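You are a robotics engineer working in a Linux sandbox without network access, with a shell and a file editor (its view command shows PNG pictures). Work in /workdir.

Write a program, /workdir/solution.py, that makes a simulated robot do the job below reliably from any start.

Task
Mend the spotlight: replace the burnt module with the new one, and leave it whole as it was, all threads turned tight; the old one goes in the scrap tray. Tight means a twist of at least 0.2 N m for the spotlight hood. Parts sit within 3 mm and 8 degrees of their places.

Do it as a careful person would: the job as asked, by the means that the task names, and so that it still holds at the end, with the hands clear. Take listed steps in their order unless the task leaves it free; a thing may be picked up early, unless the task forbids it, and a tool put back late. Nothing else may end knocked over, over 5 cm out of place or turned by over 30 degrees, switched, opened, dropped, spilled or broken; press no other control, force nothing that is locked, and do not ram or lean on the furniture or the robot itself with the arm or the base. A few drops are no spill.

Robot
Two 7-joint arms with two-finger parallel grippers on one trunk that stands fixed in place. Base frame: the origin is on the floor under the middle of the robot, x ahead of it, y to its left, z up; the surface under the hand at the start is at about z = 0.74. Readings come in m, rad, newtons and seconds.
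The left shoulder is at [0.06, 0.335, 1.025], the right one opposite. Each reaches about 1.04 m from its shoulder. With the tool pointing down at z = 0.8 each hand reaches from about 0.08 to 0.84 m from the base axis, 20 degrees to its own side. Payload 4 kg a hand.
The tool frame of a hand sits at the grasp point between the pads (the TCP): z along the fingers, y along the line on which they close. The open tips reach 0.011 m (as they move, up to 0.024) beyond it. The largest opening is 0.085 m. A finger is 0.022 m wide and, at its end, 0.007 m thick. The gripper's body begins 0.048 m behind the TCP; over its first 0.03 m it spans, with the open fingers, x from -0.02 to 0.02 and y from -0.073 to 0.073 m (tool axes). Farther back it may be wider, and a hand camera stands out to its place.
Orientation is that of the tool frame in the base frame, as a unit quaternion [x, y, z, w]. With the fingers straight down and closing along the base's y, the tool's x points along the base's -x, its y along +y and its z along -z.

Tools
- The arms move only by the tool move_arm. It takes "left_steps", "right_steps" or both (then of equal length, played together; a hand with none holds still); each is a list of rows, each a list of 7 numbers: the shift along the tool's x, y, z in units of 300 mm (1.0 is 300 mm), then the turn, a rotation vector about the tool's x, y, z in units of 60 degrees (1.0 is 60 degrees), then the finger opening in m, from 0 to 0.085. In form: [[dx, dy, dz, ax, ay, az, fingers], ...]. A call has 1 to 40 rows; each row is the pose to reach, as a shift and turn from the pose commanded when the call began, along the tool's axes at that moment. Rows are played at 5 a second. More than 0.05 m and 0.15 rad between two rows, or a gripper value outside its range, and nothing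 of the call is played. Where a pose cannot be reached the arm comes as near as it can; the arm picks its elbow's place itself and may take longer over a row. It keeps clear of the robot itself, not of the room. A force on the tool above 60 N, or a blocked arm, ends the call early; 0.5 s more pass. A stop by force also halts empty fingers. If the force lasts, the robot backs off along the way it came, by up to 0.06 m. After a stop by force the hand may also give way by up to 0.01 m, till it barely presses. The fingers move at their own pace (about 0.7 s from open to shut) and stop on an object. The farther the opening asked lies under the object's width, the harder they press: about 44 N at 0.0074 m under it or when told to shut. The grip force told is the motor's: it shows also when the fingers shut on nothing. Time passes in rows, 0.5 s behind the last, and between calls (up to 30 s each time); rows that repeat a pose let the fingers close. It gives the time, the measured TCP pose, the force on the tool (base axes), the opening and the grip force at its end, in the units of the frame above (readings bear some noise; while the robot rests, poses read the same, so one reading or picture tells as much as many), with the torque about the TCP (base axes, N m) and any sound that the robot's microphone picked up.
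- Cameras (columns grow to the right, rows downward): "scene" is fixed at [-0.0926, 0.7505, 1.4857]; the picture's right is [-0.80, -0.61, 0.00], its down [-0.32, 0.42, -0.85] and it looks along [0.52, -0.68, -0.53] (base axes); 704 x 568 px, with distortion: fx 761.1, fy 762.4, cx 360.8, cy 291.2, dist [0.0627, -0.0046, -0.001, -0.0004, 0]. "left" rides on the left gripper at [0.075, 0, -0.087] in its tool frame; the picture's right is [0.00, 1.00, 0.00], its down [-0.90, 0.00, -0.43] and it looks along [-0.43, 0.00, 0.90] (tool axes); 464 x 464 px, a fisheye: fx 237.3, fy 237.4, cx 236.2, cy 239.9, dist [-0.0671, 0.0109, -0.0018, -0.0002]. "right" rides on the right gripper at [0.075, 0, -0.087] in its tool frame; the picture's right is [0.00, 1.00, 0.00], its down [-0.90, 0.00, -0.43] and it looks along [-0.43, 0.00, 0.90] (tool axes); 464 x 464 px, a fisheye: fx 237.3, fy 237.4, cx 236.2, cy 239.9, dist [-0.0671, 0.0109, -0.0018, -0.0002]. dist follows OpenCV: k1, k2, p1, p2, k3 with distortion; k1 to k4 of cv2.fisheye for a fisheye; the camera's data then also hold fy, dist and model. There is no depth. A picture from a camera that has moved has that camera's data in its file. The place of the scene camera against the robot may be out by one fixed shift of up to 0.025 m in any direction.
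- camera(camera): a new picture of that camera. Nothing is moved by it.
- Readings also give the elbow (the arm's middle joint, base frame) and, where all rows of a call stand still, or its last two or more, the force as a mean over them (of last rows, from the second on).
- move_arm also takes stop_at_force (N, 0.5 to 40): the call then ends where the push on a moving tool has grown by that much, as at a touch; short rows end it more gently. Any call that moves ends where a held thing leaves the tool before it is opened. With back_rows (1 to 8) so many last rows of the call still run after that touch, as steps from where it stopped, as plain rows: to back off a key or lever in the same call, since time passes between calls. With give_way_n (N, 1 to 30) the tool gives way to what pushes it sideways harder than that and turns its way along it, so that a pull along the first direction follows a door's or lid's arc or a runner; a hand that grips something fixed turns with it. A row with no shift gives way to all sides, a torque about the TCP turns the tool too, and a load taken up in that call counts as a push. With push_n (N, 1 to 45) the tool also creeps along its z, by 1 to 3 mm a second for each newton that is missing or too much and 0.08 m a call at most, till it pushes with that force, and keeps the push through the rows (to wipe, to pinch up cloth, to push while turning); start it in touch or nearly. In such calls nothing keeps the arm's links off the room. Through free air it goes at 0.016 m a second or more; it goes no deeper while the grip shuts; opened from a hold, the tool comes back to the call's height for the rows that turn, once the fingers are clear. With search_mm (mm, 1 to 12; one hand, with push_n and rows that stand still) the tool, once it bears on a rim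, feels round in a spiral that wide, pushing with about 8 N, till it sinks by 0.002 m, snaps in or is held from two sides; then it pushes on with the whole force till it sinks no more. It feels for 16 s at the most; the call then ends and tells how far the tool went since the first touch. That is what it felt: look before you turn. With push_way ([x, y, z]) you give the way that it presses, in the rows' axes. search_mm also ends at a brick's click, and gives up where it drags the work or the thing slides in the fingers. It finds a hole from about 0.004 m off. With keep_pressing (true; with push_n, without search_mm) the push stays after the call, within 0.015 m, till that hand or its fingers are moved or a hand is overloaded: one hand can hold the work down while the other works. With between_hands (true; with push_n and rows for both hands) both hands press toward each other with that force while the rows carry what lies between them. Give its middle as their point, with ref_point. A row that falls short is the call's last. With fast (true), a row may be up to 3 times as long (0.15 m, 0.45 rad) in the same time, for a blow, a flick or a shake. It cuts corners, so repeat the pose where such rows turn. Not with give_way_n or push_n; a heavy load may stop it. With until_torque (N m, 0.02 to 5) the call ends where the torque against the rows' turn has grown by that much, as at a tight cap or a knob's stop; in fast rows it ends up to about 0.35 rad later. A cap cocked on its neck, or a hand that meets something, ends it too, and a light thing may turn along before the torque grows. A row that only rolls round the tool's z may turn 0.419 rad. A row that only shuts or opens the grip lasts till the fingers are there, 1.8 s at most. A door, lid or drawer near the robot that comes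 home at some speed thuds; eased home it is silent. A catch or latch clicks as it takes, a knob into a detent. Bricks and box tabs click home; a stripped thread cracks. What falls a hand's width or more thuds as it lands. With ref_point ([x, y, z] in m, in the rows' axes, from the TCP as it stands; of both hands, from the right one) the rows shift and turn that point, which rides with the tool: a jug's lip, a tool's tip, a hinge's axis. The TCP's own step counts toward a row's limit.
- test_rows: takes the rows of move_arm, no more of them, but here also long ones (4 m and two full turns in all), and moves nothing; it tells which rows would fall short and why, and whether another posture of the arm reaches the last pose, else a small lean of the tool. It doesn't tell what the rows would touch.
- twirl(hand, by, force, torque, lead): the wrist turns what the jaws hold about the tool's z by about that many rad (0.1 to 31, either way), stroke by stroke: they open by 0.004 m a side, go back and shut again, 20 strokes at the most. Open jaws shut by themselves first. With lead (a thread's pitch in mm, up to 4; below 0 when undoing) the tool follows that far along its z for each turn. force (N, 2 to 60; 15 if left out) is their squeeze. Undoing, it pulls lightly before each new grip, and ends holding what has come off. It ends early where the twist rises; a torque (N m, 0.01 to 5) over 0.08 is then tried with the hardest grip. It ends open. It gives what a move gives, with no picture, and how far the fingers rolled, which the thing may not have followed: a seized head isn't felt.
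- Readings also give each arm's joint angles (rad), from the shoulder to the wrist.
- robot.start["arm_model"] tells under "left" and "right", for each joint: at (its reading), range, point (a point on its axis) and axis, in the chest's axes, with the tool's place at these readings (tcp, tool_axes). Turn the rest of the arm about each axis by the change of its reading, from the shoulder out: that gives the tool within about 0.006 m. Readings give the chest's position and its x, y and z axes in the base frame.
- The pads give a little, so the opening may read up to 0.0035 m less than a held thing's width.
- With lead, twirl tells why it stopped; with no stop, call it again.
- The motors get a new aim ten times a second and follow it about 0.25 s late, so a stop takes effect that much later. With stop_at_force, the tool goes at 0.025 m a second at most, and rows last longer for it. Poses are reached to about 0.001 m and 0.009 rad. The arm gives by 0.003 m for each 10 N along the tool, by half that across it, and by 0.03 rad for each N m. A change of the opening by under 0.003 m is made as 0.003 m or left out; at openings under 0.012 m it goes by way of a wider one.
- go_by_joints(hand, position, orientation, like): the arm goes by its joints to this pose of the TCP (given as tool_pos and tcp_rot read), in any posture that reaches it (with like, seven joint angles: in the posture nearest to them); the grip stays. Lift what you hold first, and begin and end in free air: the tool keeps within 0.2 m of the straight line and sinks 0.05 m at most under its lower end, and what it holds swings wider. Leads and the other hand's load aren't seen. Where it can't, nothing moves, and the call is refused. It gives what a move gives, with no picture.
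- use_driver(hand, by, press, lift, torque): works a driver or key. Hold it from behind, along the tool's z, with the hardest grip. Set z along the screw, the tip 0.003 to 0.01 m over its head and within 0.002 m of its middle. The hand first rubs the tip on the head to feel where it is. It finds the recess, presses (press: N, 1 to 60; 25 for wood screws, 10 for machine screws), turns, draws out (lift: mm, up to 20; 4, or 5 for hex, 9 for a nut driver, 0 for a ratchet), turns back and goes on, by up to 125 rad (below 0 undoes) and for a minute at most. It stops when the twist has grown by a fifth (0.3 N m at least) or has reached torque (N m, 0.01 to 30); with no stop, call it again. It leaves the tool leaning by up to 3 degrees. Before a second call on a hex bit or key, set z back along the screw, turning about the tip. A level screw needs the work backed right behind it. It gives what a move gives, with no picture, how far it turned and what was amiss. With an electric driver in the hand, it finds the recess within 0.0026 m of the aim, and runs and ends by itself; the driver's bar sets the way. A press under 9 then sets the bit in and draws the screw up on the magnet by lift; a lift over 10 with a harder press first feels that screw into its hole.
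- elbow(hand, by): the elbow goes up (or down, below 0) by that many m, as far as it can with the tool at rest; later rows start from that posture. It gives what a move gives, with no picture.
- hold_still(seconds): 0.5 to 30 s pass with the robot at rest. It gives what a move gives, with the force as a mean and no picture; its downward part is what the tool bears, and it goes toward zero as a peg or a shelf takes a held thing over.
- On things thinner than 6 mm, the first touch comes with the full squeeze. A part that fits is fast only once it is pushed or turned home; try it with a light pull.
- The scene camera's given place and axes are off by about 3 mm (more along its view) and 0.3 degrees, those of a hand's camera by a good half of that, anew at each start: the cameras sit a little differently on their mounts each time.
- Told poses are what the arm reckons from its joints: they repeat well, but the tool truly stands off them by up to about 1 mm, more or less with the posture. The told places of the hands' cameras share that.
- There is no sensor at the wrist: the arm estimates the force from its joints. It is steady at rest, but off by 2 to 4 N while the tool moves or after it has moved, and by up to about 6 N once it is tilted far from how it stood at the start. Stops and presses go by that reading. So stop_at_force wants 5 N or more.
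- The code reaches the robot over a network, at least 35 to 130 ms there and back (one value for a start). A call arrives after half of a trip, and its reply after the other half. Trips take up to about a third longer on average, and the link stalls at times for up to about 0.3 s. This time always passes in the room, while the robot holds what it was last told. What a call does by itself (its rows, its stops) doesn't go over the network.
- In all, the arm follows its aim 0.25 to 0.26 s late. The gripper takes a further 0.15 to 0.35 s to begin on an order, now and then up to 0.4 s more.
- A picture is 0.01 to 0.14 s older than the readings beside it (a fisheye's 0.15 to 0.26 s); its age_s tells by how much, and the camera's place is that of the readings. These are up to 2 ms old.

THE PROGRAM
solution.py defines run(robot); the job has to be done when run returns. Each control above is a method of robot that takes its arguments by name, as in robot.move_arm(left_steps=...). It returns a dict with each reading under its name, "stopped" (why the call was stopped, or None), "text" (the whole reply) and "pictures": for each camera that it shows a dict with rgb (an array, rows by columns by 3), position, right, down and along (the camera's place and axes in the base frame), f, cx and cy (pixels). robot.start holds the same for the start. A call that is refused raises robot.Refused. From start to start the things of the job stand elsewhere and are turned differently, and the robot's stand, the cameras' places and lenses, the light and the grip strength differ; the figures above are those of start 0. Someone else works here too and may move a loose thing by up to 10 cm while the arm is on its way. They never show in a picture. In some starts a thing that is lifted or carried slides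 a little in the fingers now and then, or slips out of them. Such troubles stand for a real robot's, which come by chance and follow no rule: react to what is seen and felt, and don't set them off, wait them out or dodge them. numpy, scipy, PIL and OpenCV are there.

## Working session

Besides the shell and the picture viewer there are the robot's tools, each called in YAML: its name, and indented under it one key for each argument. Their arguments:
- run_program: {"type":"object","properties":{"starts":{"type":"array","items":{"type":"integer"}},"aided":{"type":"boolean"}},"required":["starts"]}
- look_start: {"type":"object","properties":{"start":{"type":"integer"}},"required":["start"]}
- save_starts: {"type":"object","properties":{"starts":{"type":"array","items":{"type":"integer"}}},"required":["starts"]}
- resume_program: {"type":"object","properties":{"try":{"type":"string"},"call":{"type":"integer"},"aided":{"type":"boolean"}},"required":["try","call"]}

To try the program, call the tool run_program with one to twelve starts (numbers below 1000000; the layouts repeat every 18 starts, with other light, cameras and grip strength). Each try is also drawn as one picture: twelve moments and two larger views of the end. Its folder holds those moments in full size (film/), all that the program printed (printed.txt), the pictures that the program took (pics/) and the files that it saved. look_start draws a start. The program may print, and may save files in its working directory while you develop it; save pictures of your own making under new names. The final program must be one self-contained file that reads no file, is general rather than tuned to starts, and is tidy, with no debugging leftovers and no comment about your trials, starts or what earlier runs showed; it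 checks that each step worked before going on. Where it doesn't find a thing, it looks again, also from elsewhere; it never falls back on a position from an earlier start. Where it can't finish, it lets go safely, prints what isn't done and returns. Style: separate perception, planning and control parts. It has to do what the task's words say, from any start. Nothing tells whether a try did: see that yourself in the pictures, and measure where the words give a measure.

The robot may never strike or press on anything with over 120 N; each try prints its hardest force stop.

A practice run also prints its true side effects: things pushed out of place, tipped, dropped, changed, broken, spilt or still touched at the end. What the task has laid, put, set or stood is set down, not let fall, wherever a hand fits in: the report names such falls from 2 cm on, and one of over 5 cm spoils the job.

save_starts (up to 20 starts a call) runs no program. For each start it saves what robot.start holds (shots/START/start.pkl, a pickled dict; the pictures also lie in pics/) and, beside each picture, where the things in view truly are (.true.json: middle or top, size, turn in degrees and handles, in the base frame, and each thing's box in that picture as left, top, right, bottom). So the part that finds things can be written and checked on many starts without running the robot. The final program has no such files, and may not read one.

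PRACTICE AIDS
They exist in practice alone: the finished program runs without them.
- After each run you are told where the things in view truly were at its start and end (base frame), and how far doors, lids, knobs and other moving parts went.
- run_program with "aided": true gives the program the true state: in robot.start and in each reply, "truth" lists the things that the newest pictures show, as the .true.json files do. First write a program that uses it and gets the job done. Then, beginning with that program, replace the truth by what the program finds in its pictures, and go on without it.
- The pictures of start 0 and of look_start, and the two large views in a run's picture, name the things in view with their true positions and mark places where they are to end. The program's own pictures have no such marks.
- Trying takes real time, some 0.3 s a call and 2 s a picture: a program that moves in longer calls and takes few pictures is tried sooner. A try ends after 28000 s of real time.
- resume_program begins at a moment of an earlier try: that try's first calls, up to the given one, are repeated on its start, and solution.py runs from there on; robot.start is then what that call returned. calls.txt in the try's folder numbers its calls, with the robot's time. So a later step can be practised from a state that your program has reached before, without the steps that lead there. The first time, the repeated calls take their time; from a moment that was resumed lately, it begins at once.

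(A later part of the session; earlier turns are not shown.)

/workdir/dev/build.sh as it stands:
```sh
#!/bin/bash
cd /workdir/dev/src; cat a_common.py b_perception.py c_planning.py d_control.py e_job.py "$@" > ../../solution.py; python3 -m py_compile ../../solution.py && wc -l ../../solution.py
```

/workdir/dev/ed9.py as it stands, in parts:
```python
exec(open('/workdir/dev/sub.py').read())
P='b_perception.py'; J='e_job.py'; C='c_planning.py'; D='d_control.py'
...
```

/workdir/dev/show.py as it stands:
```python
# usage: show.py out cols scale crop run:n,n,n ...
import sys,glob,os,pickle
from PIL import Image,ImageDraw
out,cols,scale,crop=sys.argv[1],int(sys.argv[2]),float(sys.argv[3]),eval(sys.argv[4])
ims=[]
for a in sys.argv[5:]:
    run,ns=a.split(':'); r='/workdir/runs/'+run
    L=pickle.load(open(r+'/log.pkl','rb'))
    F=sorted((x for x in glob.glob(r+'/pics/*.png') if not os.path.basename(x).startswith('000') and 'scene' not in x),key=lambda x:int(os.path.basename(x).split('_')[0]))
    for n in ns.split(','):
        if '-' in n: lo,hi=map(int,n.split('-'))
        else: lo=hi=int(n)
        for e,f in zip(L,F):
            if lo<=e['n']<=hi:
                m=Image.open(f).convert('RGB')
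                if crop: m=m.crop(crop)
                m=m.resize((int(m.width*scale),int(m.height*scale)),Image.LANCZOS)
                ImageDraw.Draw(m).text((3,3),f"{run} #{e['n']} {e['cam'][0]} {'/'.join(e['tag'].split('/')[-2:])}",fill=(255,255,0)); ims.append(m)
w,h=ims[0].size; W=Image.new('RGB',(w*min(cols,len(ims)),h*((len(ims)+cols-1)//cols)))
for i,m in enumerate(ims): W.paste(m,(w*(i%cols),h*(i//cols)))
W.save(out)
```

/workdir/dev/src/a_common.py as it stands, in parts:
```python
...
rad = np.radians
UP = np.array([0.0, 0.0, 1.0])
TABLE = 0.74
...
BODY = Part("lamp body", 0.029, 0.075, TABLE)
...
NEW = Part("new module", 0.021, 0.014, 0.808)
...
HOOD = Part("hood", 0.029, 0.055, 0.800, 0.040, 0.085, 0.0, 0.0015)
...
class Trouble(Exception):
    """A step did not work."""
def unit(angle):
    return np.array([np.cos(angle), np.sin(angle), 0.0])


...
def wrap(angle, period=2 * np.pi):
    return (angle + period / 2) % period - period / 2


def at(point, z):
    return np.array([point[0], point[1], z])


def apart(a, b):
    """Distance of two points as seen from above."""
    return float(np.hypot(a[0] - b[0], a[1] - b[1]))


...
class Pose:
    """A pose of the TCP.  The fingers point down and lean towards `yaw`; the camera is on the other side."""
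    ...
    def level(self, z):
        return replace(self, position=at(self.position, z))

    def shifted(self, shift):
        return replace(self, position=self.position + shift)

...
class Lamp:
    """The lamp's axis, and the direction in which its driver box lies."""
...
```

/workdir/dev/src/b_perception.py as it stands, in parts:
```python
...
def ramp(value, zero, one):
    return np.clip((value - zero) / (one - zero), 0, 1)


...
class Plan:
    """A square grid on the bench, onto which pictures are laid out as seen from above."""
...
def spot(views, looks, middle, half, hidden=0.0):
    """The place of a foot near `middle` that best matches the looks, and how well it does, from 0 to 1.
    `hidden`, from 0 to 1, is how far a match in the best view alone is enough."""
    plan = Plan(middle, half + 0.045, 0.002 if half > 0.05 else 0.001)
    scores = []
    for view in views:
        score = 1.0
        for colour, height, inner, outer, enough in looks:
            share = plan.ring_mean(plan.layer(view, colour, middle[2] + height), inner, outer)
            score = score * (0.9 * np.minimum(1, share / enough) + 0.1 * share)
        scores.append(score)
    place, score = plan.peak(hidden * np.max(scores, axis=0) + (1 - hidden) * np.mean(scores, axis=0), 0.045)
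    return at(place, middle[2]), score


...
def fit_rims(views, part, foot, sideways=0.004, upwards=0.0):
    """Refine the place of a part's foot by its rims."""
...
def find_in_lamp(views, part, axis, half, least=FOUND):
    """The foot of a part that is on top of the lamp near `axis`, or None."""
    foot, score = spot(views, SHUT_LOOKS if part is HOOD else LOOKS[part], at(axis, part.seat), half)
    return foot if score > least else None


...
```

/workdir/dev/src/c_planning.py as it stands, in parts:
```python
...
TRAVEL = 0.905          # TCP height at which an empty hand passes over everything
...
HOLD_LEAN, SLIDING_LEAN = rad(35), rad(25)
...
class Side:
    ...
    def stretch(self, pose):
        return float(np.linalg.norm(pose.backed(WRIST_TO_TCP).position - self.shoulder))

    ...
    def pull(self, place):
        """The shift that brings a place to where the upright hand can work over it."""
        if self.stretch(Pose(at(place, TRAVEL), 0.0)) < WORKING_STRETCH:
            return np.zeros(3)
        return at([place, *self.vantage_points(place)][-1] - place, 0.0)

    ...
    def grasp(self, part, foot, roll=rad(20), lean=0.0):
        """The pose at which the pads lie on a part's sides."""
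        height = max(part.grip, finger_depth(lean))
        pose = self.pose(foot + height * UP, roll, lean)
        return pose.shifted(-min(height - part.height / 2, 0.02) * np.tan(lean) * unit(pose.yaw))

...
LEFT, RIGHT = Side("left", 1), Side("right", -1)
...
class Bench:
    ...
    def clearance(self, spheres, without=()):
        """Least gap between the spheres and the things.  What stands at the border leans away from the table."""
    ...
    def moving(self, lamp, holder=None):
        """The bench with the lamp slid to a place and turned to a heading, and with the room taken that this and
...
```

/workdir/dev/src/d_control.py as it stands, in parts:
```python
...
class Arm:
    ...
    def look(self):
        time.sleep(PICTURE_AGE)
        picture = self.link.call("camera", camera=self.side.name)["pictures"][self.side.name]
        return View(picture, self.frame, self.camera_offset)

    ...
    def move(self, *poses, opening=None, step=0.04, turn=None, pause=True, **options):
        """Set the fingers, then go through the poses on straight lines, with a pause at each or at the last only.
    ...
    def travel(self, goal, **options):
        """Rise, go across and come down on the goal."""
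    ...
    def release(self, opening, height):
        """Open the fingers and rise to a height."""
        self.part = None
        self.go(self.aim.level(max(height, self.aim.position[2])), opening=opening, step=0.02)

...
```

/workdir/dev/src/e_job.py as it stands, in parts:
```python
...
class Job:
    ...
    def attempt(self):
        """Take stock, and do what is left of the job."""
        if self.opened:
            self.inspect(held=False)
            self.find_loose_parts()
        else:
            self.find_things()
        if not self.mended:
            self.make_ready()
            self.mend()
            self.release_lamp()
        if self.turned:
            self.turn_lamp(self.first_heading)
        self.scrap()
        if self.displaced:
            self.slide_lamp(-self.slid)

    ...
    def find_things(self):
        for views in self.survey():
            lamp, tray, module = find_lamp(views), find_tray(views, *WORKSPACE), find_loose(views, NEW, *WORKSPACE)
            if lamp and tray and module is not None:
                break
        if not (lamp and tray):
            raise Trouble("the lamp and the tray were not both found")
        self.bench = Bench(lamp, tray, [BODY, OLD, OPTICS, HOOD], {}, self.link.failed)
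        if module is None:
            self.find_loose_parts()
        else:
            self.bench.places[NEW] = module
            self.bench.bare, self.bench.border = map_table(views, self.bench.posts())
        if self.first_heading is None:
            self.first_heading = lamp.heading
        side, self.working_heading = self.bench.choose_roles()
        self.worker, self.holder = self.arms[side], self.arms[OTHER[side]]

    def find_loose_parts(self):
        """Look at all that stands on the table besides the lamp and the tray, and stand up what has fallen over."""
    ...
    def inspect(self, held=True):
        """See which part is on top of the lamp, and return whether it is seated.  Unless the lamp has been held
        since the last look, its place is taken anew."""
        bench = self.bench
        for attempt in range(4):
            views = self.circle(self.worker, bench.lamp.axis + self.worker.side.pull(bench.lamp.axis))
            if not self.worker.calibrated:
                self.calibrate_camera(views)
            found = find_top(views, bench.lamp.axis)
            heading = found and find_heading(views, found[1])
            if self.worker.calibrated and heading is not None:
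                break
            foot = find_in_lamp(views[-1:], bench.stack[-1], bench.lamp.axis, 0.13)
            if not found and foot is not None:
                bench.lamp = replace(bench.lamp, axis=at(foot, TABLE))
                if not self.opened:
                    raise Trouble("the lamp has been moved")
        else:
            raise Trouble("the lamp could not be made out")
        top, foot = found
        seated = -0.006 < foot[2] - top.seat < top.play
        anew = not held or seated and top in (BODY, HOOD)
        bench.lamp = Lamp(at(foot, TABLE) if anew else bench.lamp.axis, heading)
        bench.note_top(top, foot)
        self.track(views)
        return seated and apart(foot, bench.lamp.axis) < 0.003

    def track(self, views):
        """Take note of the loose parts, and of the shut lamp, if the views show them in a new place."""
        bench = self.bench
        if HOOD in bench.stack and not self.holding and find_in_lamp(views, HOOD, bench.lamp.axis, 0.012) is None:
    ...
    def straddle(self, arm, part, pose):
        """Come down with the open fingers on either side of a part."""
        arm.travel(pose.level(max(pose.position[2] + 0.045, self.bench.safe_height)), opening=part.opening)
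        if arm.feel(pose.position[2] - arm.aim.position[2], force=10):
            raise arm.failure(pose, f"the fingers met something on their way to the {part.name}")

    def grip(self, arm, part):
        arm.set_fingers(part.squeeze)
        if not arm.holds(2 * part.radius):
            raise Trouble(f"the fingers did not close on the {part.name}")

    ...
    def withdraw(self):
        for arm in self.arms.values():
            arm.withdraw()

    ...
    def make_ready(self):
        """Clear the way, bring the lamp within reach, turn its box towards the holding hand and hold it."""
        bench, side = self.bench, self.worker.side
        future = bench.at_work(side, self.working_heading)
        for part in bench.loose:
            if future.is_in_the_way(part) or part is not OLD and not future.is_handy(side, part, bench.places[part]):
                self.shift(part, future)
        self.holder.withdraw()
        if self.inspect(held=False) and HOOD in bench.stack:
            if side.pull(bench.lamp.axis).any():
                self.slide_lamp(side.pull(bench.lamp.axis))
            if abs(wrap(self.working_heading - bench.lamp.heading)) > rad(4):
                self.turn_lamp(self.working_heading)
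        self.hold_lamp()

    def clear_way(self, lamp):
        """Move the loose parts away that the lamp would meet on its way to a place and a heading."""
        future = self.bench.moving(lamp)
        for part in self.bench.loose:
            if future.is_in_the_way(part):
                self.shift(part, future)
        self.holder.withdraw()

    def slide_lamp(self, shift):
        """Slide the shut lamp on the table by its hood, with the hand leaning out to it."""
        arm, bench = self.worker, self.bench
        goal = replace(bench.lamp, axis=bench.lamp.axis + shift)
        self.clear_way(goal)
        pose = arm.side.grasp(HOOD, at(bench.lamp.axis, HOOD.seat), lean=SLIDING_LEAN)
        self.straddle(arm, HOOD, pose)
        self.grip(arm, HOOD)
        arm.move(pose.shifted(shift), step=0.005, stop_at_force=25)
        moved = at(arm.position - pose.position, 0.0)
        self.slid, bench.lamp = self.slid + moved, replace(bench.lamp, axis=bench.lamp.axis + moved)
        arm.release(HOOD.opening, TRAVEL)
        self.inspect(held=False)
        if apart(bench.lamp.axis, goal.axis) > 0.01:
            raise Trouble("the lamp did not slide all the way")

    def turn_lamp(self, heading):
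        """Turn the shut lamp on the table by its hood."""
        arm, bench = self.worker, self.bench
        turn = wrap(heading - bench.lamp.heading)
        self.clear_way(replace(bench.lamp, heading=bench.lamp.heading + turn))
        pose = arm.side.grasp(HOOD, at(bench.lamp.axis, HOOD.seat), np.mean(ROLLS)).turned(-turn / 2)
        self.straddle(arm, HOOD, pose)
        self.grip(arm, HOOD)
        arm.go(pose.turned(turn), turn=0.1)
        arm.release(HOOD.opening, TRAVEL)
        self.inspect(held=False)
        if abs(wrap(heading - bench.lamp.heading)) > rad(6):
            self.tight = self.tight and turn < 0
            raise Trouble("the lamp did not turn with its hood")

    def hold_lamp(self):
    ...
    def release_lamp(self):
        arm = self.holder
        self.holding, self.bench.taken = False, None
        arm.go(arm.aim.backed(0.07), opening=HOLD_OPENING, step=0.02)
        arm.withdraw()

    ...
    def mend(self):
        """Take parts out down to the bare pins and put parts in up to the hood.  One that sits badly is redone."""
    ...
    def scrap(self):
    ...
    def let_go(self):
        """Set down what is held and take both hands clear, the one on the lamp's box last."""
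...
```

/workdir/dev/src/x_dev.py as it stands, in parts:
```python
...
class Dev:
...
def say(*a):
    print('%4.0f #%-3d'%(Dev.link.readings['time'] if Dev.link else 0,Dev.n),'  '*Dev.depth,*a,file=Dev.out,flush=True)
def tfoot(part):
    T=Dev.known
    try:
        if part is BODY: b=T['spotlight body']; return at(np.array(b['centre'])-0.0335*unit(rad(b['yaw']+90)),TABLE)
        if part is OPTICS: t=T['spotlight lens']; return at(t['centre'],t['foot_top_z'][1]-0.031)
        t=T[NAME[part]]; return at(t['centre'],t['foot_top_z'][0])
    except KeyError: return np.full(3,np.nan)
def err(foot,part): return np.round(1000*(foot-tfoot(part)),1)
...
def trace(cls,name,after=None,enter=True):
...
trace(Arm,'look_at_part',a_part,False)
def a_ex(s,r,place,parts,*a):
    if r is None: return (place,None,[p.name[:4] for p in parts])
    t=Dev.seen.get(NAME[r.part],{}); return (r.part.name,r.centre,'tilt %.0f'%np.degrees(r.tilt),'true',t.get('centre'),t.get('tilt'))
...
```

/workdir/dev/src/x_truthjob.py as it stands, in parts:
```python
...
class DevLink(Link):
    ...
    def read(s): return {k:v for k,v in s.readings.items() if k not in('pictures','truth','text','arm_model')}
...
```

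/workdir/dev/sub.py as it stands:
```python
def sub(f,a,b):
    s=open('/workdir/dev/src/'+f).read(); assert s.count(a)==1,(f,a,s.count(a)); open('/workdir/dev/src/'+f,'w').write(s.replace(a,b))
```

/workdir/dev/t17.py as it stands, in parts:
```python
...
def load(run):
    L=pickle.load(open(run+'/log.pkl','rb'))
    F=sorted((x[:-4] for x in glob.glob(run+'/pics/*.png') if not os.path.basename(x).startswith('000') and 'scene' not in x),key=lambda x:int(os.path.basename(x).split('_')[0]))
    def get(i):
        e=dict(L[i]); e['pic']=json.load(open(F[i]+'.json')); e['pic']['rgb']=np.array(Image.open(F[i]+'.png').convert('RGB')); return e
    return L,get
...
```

```bash
cd /workdir && cat > dev/src/x_mix.py <<'E'

trace(Job,'slide_lamp')
_run2=run
class Later:
    def __init__(s,robot,start): s.robot=robot; s.start=start
    def __getattr__(s,n): return getattr(s.robot,n)
def run(robot):
    Dev.out=open('mix.txt','w')
    job=Job(robot)
    try:
        job.find_things(); job.holder.withdraw(); job.inspect(held=False)
        b=job.bench; rng=np.random.default_rng(int(abs(robot.start['left_tool_pos'][0])*1e5)); plain=replace(b,taken=None)
        for k in range(600):
            far=k<400
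            ax=np.array([rng.uniform(0.68,0.74),rng.uniform(-0.08,0.08),TABLE]) if far else b.lamp.axis+rng.uniform(0.03,0.08)*unit(rng.uniform(0,7))
            lamp=Lamp(ax,b.lamp.heading+rad(rng.uniform(-50,50)))
            T=b.moving(replace(b.lamp,heading=lamp.heading)); F=T.moving(lamp)
            if (not far or all(s.pull(ax).any() for s in(LEFT,RIGHT))) and apart(ax,b.lamp.axis)<0.13 and plain.clearance(np.vstack([T.taken,F.taken]),(BODY,NEW))>0.035 and job.worker.side.stretch(Pose(at(ax,TRAVEL),0.0))<0.81: break
        print('MIX',k,b.lamp,'->',lamp)
        job.turn_lamp(lamp.heading); job.slide_lamp(lamp.axis-b.lamp.axis)
    except Trouble as t: print('MIX trouble',t)
    job.let_go()
    print('MIXED',tfoot(BODY),Dev.known['spotlight body']['yaw'])
    _run2(Later(robot,job.link.readings))
    print('END',tfoot(BODY),Dev.known['spotlight body']['yaw'])
E
dev/build.sh x_dev.py x_mix.py
```

```text
1808 ../../solution.py
```

run_program:
  starts: [92,47,50,64,70,40]
  aided: true

```text
start 92: the program ran to its end; ended at 779 s after 405 calls; force stops 0; side effects: none; picture: runs/027_start92/film.png
truly, at the start (base frame, m): spotlight body middle [0.676, -0.018, 0.777], turned -46.0 degrees; module middle [0.624, -0.186, 0.747], turned -141.0 degrees; spotlight lens middle [0.652, -0.041, 0.844], turned -46.0 degrees; spotlight hood middle [0.652, -0.041, 0.827], turned -46.0 degrees; scrap tray top [0.859, 0.256, 0.744], turned -125.0 degrees
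truly, at the end (base frame, m): spotlight body middle [0.743, 0.062, 0.777], turned -33.0 degrees; module middle [0.624, -0.186, 0.747], turned -141.0 degrees; spotlight lens middle [0.724, 0.034, 0.844], turned -33.0 degrees; spotlight hood middle [0.725, 0.034, 0.827], turned -33.0 degrees; scrap tray top [0.859, 0.256, 0.744], turned -125.0 degrees
MIX 2 Lamp(axis=array([ 0.6513, -0.041 ,  0.74  ]), heading=0.767944870877505) -> Lamp(axis=array([0.7238, 0.0338, 0.74  ]), heading=np.float64(0.9976693313603191))
MIXED [0.7248 0.0339 0.74  ] -33.0
Interrupted: the lamp could not be made out.
Interrupted: the lamp could not be made out.
Interrupted: the lamp could not be made out.
Interrupted: the lamp could not be made out.
Interrupted: the lamp could not be made out.
Interrupted: the lamp could not be made out.
Interrupted: the lamp has been moved.
Interrupted: the lamp could not be made out.
Interrupted: the lamp could not be made out.
Interrupted: the lamp could not be made out.
Interrupted: the lamp could not be made out.
Interrupted: the lamp could not be made out.
Not done: replace the module; close the lamp and tighten its hood; put the burnt module in the tray.
END [0.7248 0.0339 0.74  ] -33.0

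start 47: the program ran to its end; ended at 840 s after 376 calls; force stops 0; side effects: none; picture: runs/027_start47/film.png
truly, at the start (base frame, m): spotlight body middle [0.743, 0.112, 0.777], turned -69.0 degrees; module middle [0.682, -0.094, 0.747], turned -40.0 degrees; spotlight lens middle [0.711, 0.1, 0.844], turned -69.0 degrees; spotlight hood middle [0.711, 0.1, 0.827], turned -69.0 degrees; scrap tray top [0.669, 0.312, 0.744], turned -60.0 degrees; scrap tray middle [0.669, 0.312, 0.756], turned -60.0 degrees
truly, at the end (base frame, m): spotlight body middle [0.748, 0.056, 0.777], turned -85.0 degrees; spotlight lens middle [0.717, 0.052, 0.844], turned 146.0 degrees; spotlight hood middle [0.715, 0.053, 0.828], turned -155.0 degrees; burnt module middle [0.661, 0.307, 0.751], turned -106.0 degrees; scrap tray top [0.67, 0.312, 0.744], turned -60.0 degrees; yellow lamp middle [0.54, -0.77, 0.792], turned -90.0 degrees; scrap tray middle [0.67, 0.312, 0.756], turned -60.0 degrees
MIX 1 Lamp(axis=array([0.7114, 0.1002, 0.74  ]), heading=0.3534291735288517) -> Lamp(axis=array([0.7153, 0.0539, 0.74  ]), heading=np.float64(0.13187847940016087))
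MIXED [0.7148 0.0543 0.74  ] -82.0
Interrupted: the fingers did not close on the hood.
The spotlight is mended, and the burnt module is in the scrap tray.
END [0.7146 0.0531 0.74  ] -85.0

start 50: the program ran to its end; ended at 692 s after 326 calls; force stops 0; side effects: none; picture: runs/027_start50/film.png
truly, at the start (base frame, m): spotlight body middle [0.526, -0.075, 0.777], turned -157.0 degrees; module middle [0.721, -0.149, 0.747], turned 31.0 degrees; spotlight lens middle [0.513, -0.044, 0.844], turned -157.0 degrees; spotlight hood middle [0.513, -0.044, 0.827], turned -157.0 degrees; scrap tray top [0.639, 0.159, 0.744], turned -91.0 degrees; scrap tray middle [0.639, 0.159, 0.756], turned -91.0 degrees
truly, at the end (base frame, m): spotlight body middle [0.52, -0.032, 0.777], turned -115.0 degrees; spotlight hood middle [0.489, -0.018, 0.827], turned 12.0 degrees; burnt module middle [0.638, 0.157, 0.751], turned -51.0 degrees; scrap tray top [0.639, 0.159, 0.744], turned -91.0 degrees
MIX 400 Lamp(axis=array([ 0.5136, -0.0439,  0.74  ]), heading=-1.1737339219661866) -> Lamp(axis=array([ 0.4903, -0.0171,  0.74  ]), heading=np.float64(-0.4454928820010632))
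MIXED [ 0.4909 -0.0173  0.74  ] -116.0
The spotlight is mended, and the burnt module is in the scrap tray.
END [ 0.4896 -0.0178  0.74  ] -115.0

start 64: the program ran to its end; ended at 797 s after 351 calls; force stops 0; side effects: none; picture: runs/027_start64/film.png
truly, at the start (base frame, m): spotlight body middle [0.682, 0.033, 0.777], turned -93.0 degrees; module middle [0.737, -0.116, 0.747], turned -115.0 degrees; spotlight lens middle [0.649, 0.034, 0.844], turned -93.0 degrees; spotlight hood middle [0.649, 0.034, 0.827], turned -93.0 degrees; scrap tray top [0.757, 0.233, 0.744], turned -60.0 degrees
truly, at the end (base frame, m): spotlight body middle [0.728, -0.044, 0.777], turned -44.0 degrees; spotlight lens middle [0.705, -0.067, 0.844], turned -45.0 degrees; spotlight hood middle [0.705, -0.068, 0.827], turned 85.0 degrees; burnt module middle [0.753, 0.228, 0.751], turned -14.0 degrees; scrap tray top [0.757, 0.233, 0.744], turned -60.0 degrees; yellow lamp middle [0.54, -0.77, 0.792], turned -90.0 degrees
MIX 1 Lamp(axis=array([0.6488, 0.0341, 0.74  ]), heading=-0.061086523819801536) -> Lamp(axis=array([ 0.7081, -0.0682,  0.74  ]), heading=np.float64(0.7669228470380295))
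MIXED [ 0.7073 -0.0687  0.74  ] -45.0
The spotlight is mended, and the burnt module is in the scrap tray.
END [ 0.7047 -0.0681  0.74  ] -44.0

start 70: the program ran to its end; ended at 662 s after 293 calls; force stops 0; side effects: none; picture: runs/027_start70/film.png
truly, at the start (base frame, m): spotlight body middle [0.566, -0.049, 0.777], turned -64.0 degrees; module middle [0.661, -0.198, 0.747], turned 82.0 degrees; spotlight lens middle [0.536, -0.064, 0.844], turned -64.0 degrees; spotlight hood middle [0.536, -0.064, 0.827], turned -64.0 degrees; scrap tray top [0.727, 0.171, 0.744], turned -98.0 degrees; scrap tray middle [0.727, 0.171, 0.756], turned -98.0 degrees; leaflet middle [0.834, -0.14, 0.873], turned -82.0 degrees
truly, at the end (base frame, m): spotlight body middle [0.592, -0.065, 0.777], turned -61.0 degrees; spotlight lens middle [0.563, -0.08, 0.844], turned -42.0 degrees; spotlight hood middle [0.563, -0.082, 0.827], turned 59.0 degrees; burnt module middle [0.726, 0.169, 0.751], turned -51.0 degrees; scrap tray top [0.727, 0.171, 0.744], turned -98.0 degrees
MIX 400 Lamp(axis=array([ 0.5357, -0.0642,  0.74  ]), heading=0.4537856055185257) -> Lamp(axis=array([ 0.565 , -0.0833,  0.74  ]), heading=np.float64(0.5051062996182604))
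MIXED [ 0.5647 -0.0832  0.74  ] -61.0
The spotlight is mended, and the burnt module is in the scrap tray.
END [ 0.5627 -0.0812  0.74  ] -61.0

start 40: the program ran to its end; ended at 924 s after 434 calls; force stops 0; side effects: none; picture: runs/027_start40/film.png
truly, at the start (base frame, m): spotlight body middle [0.711, -0.113, 0.777], turned -78.0 degrees; module middle [0.45, -0.104, 0.747], turned -32.0 degrees; spotlight lens middle [0.678, -0.12, 0.844], turned -78.0 degrees; spotlight hood middle [0.678, -0.12, 0.827], turned -78.0 degrees; scrap tray top [0.692, 0.117, 0.744], turned 105.0 degrees; scrap tray middle [0.692, 0.117, 0.756], turned 105.0 degrees
truly, at the end (base frame, m): spotlight body middle [0.713, -0.036, 0.777], turned -108.0 degrees; spotlight lens middle [0.683, -0.025, 0.844], turned -137.0 degrees; spotlight hood middle [0.681, -0.025, 0.828], turned 17.0 degrees; burnt module middle [0.69, 0.118, 0.751], turned -9.0 degrees; scrap tray top [0.692, 0.117, 0.744], turned 105.0 degrees; yellow lamp middle [0.44, -0.82, 0.792], turned -90.0 degrees; red lamp middle [0.516, -0.82, 0.792], turned -90.0 degrees
MIX 64 Lamp(axis=array([ 0.678 , -0.1201,  0.74  ]), heading=0.20943951023931956) -> Lamp(axis=array([ 0.6832, -0.0239,  0.74  ]), heading=np.float64(-0.08694923817517275))
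MIXED [ 0.6836 -0.0241  0.74  ] -95.0
Interrupted: the burnt module slipped in the fingers.
The spotlight is mended, and the burnt module is in the scrap tray.
END [ 0.6811 -0.0256  0.74  ] -108.0
```

```bash
cd /workdir && cut -c1-200 runs/027_start92/dev.txt | head -12; echo; grep -n -B14 -A12 "TROUBLE in.*did not close" runs/027_start47/dev.txt | cut -c1-200 | head -50; echo; tail -22 runs/027_start40/dev.txt | cut -c1-200; python3 dev/show.py dev/a.png 3 1.2 None 027_start92:42-50
```

```text
  84 #38   find_things
  91 #42    -> find_things right [57. 57.] [-2.8 -1.9  0. ] [ 0. -2.  0.]
  91 #42   make_ready
 108 #50        -> calibrate_camera False [0. 0. 0.]
 117 #56        -> calibrate_camera False [0. 0. 0.]
 126 #62        -> calibrate_camera False [0. 0. 0.]
 136 #68        -> calibrate_camera False [0. 0. 0.]
 136 #68       TROUBLE in inspect the lamp could not be made out
 136 #68     TROUBLE in make_ready the lamp could not be made out
 136 #68   let_go
 144 #70   find_things
 151 #74    -> find_things right [57. 57.] [-2.8 -1.9  0. ] [-2. -2.  0.]

65- 642 #282       -> tighten True 0.34 [0.36, 0.34, 0.21, 0.35, 0.26, 0.33, 0.16, 0.24, 0.23, 0.37, 0.19, 0.25, 0.22, 0.3, 0.36, 0.56] [300.0, 299.0, 299.0, 298.0, 297.0, 296.0, 295.0, 294.0, 294.0, 
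66- 653 #289   -> inspect hood True dz 0.4 err [-0.7 -0.1  0.4] off axis [0. 0.] axis [0.6793 0.0679] hd -58.0 -58.0
67- 653 #289  release_lamp
68- 661 #292  turn_lamp 0.1265363707695889
69- 686 #303     -> inspect hood True dz 0.2 err [-0.3 -0.   0.2] off axis [0. 0.] axis [0.6787 0.068 ] hd 4.2 4.0
70- 686 #303  scrap
71- 686 #303    pick_up left burnt module
72- 689 #305       -> sight burnt module moved 1.3 [0.5015 0.1543 0.74  ] err [0.5 0.3 0. ]
73- 700 #309       -> sight burnt module moved 0.2 [0.5013 0.1542 0.74  ] err [0.3 0.2 0. ]
74- 703 #311    carry left [0.663 0.306 0.767] y67 l0
75- 709 #314    set_down left
76- 714 #316       -> look_at_part burnt module foot [0.6616 0.3071 0.7448] err [-0.4  0.1  0.8] in hand [-1.5  0.1 21.7] tilt 0
77- 717 #318     -> sight burnt module moved 0.3 [0.6617 0.3074 0.744 ] err [0.7 0.4 0. ]
78- 717 #318  slide_lamp [ 0.0363 -0.0154 -0.    ]
79: 728 #321    TROUBLE in slide_lamp the fingers did not close on the hood
80- 728 #321  let_go
81- 757 #337   -> inspect hood True dz 0.0 err [-0.2  0.2  0. ] off axis [0. 0.] axis [0.6788 0.0682] hd 4.2 4.0
82- 757 #337  find_loose_parts
83- 797 #359     -> examine burnt module [0.6615 0.3075 0.7485] tilt 0 true [0.661, 0.307, 0.751] 0
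84- 797 #359    stand_up ('burnt module', array([0.6615, 0.3075, 0.7485]), array([0., 0., 1.]))
85- 808 #362  scrap
86- 808 #362  slide_lamp [ 0.0363 -0.0154 -0.    ]
87- 830 #373     -> inspect hood True dz 0.4 err [-0.6  0.1  0.4] off axis [0. 0.] axis [0.7144 0.0531] hd 4.5 5.0
88- 830 #373  let_go
89- 840 #376  end [('spotlight body', [0.748, 0.056, 0.777], -85.0, 0), ('module', [0.716, 0.053, 0.815], 95.0, 0), ('spotlight lens', [0.717, 0.052, 0.844], 146.0, 0), ('spotlight hood', [0.715, 0.05

 730 #328      tighten 0.11
 758 #358       -> tighten False 0.11 [-0.01, -0.01, 0.01, 0.0, -0.02, 0.03, -0.03, -0.02, -0.05, -0.09, -0.12, -0.14, 0.02, -0.02, 0.04, 0.0, -0.03, -0.1, -0.21, -0.14, -0.16, -0.2, -0.18, -0.2, -0.1
 797 #368      STOP stopped in row 10 (left hand): the torque grew by the amount asked; the commanded pose is now the measured one
 802 #370      tighten 0.08
 809 #378       -> tighten True 0.08 [-0.13, -0.17, -0.15, -0.17, -0.12, -0.07, -0.1, -0.19, -0.13, -0.2, 0.23, 0.18, 0.34, 0.25, 0.26, 0.31, 0.56, 0.48] [164.0, 163.0, 162.0, 161.0, 160.0, 159.0, 158
 820 #385   -> inspect hood True dz -0.2 err [-0.2  0.1 -0.2] off axis [0. 0.] axis [ 0.6388 -0.0009] hd -59.5 -60.0
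 820 #385  release_lamp
 829 #389  turn_lamp -0.2530727415391778
 851 #400     -> inspect hood True dz 0.0 err [ 0.2 -0.1  0. ] off axis [0. 0.] axis [ 0.6382 -0.0011] hd -18.2 -18.0
 851 #400  scrap
 851 #400    pick_up left burnt module
 855 #402       -> sight burnt module moved 0.4 [0.4567 0.0822 0.74  ] err [-0.3 -0.8  0. ]
 866 #406       -> sight burnt module moved 0.6 [0.4569 0.0828 0.74  ] err [-0.1 -0.2  0. ]
 868 #408    carry left [0.681 0.117 0.767] y161 l0
 876 #411    carry left [0.693 0.117 0.767] y161 l0
 879 #414    set_down left
 884 #416       -> look_at_part burnt module foot [0.6905 0.1181 0.7444] err [0.5 0.1 0.4] in hand [-1.8 -0.2 25.2] tilt 0
 886 #418     -> sight burnt module moved 0.4 [0.6902 0.1178 0.744 ] err [ 0.2 -0.2  0. ]
 886 #418  slide_lamp [ 0.0434 -0.0246 -0.    ]
 913 #430     -> inspect hood True dz -0.2 err [-0.4 -0.4 -0.2] off axis [0. 0.] axis [ 0.6806 -0.0254] hd -18.2 -18.0
 913 #430  let_go
 924 #434  end [('spotlight body', [0.713, -0.036, 0.777], -108.0, 0), ('module', [0.682, -0.025, 0.815], 72.0, 0), ('spotlight lens', [0.683, -0.025, 0.844], -137.0, 0), ('spotlight hood', [0.681, -0
```

View /workdir/dev/a.png

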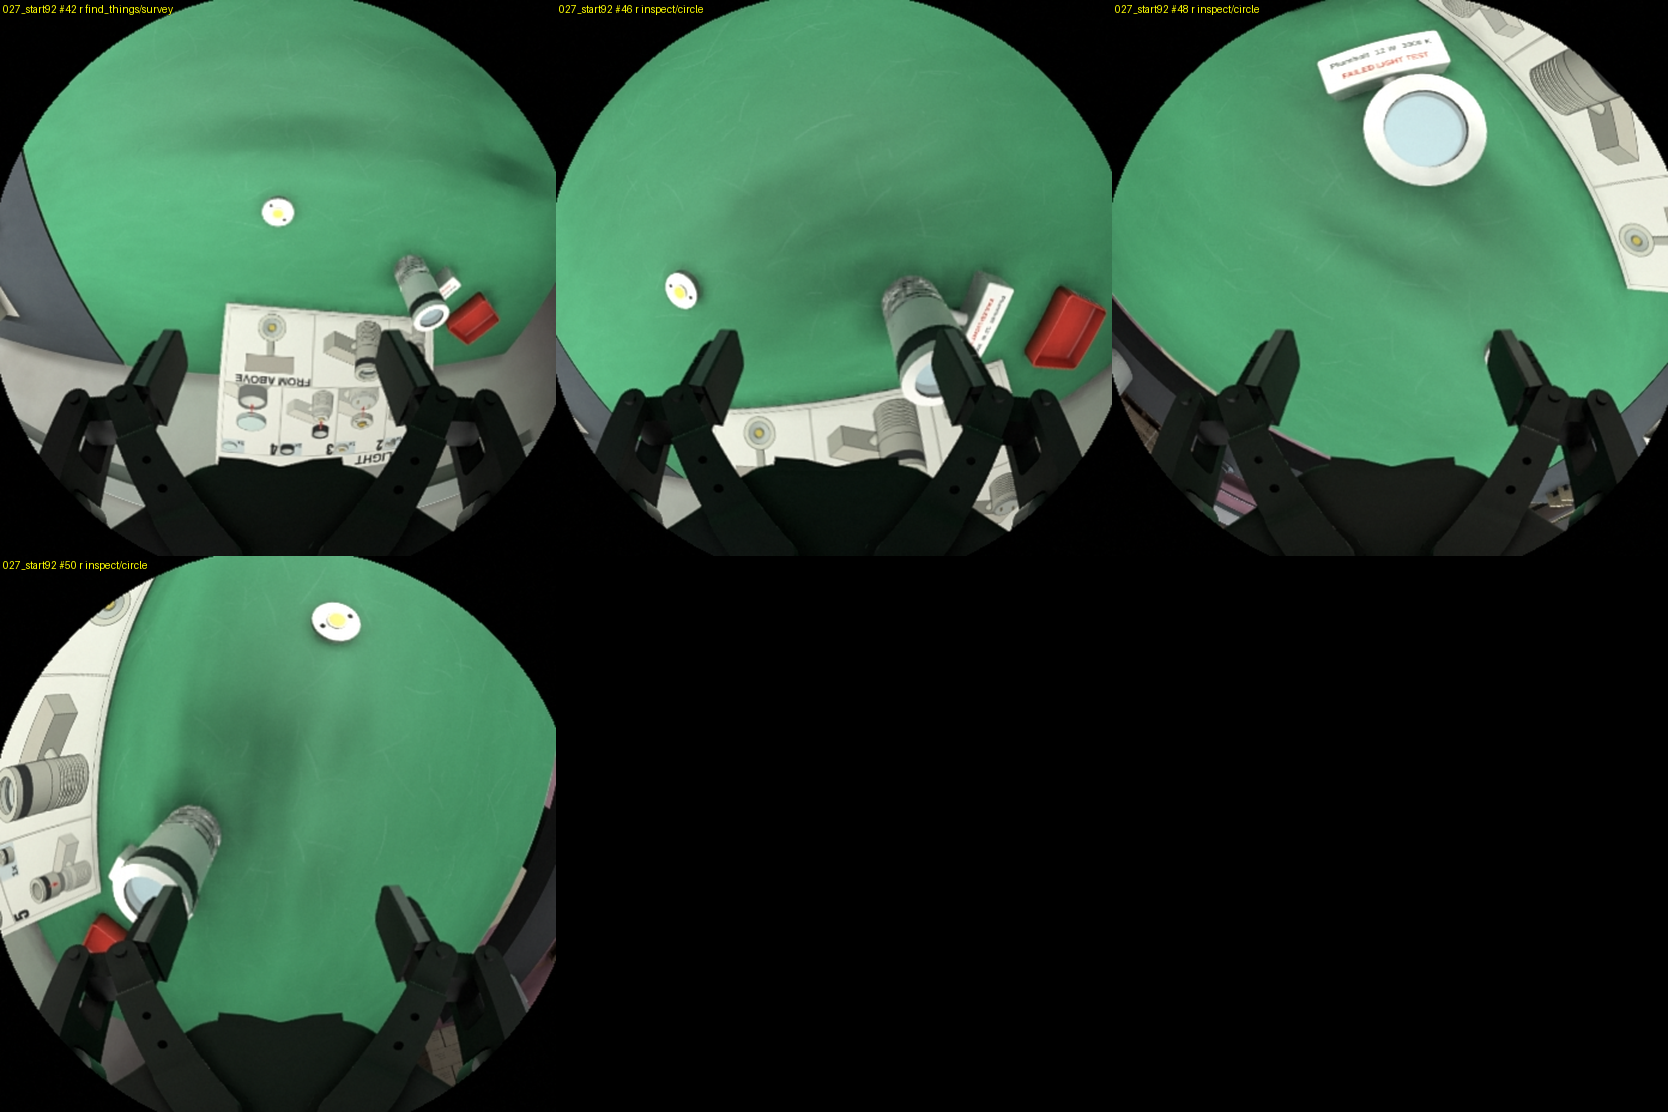

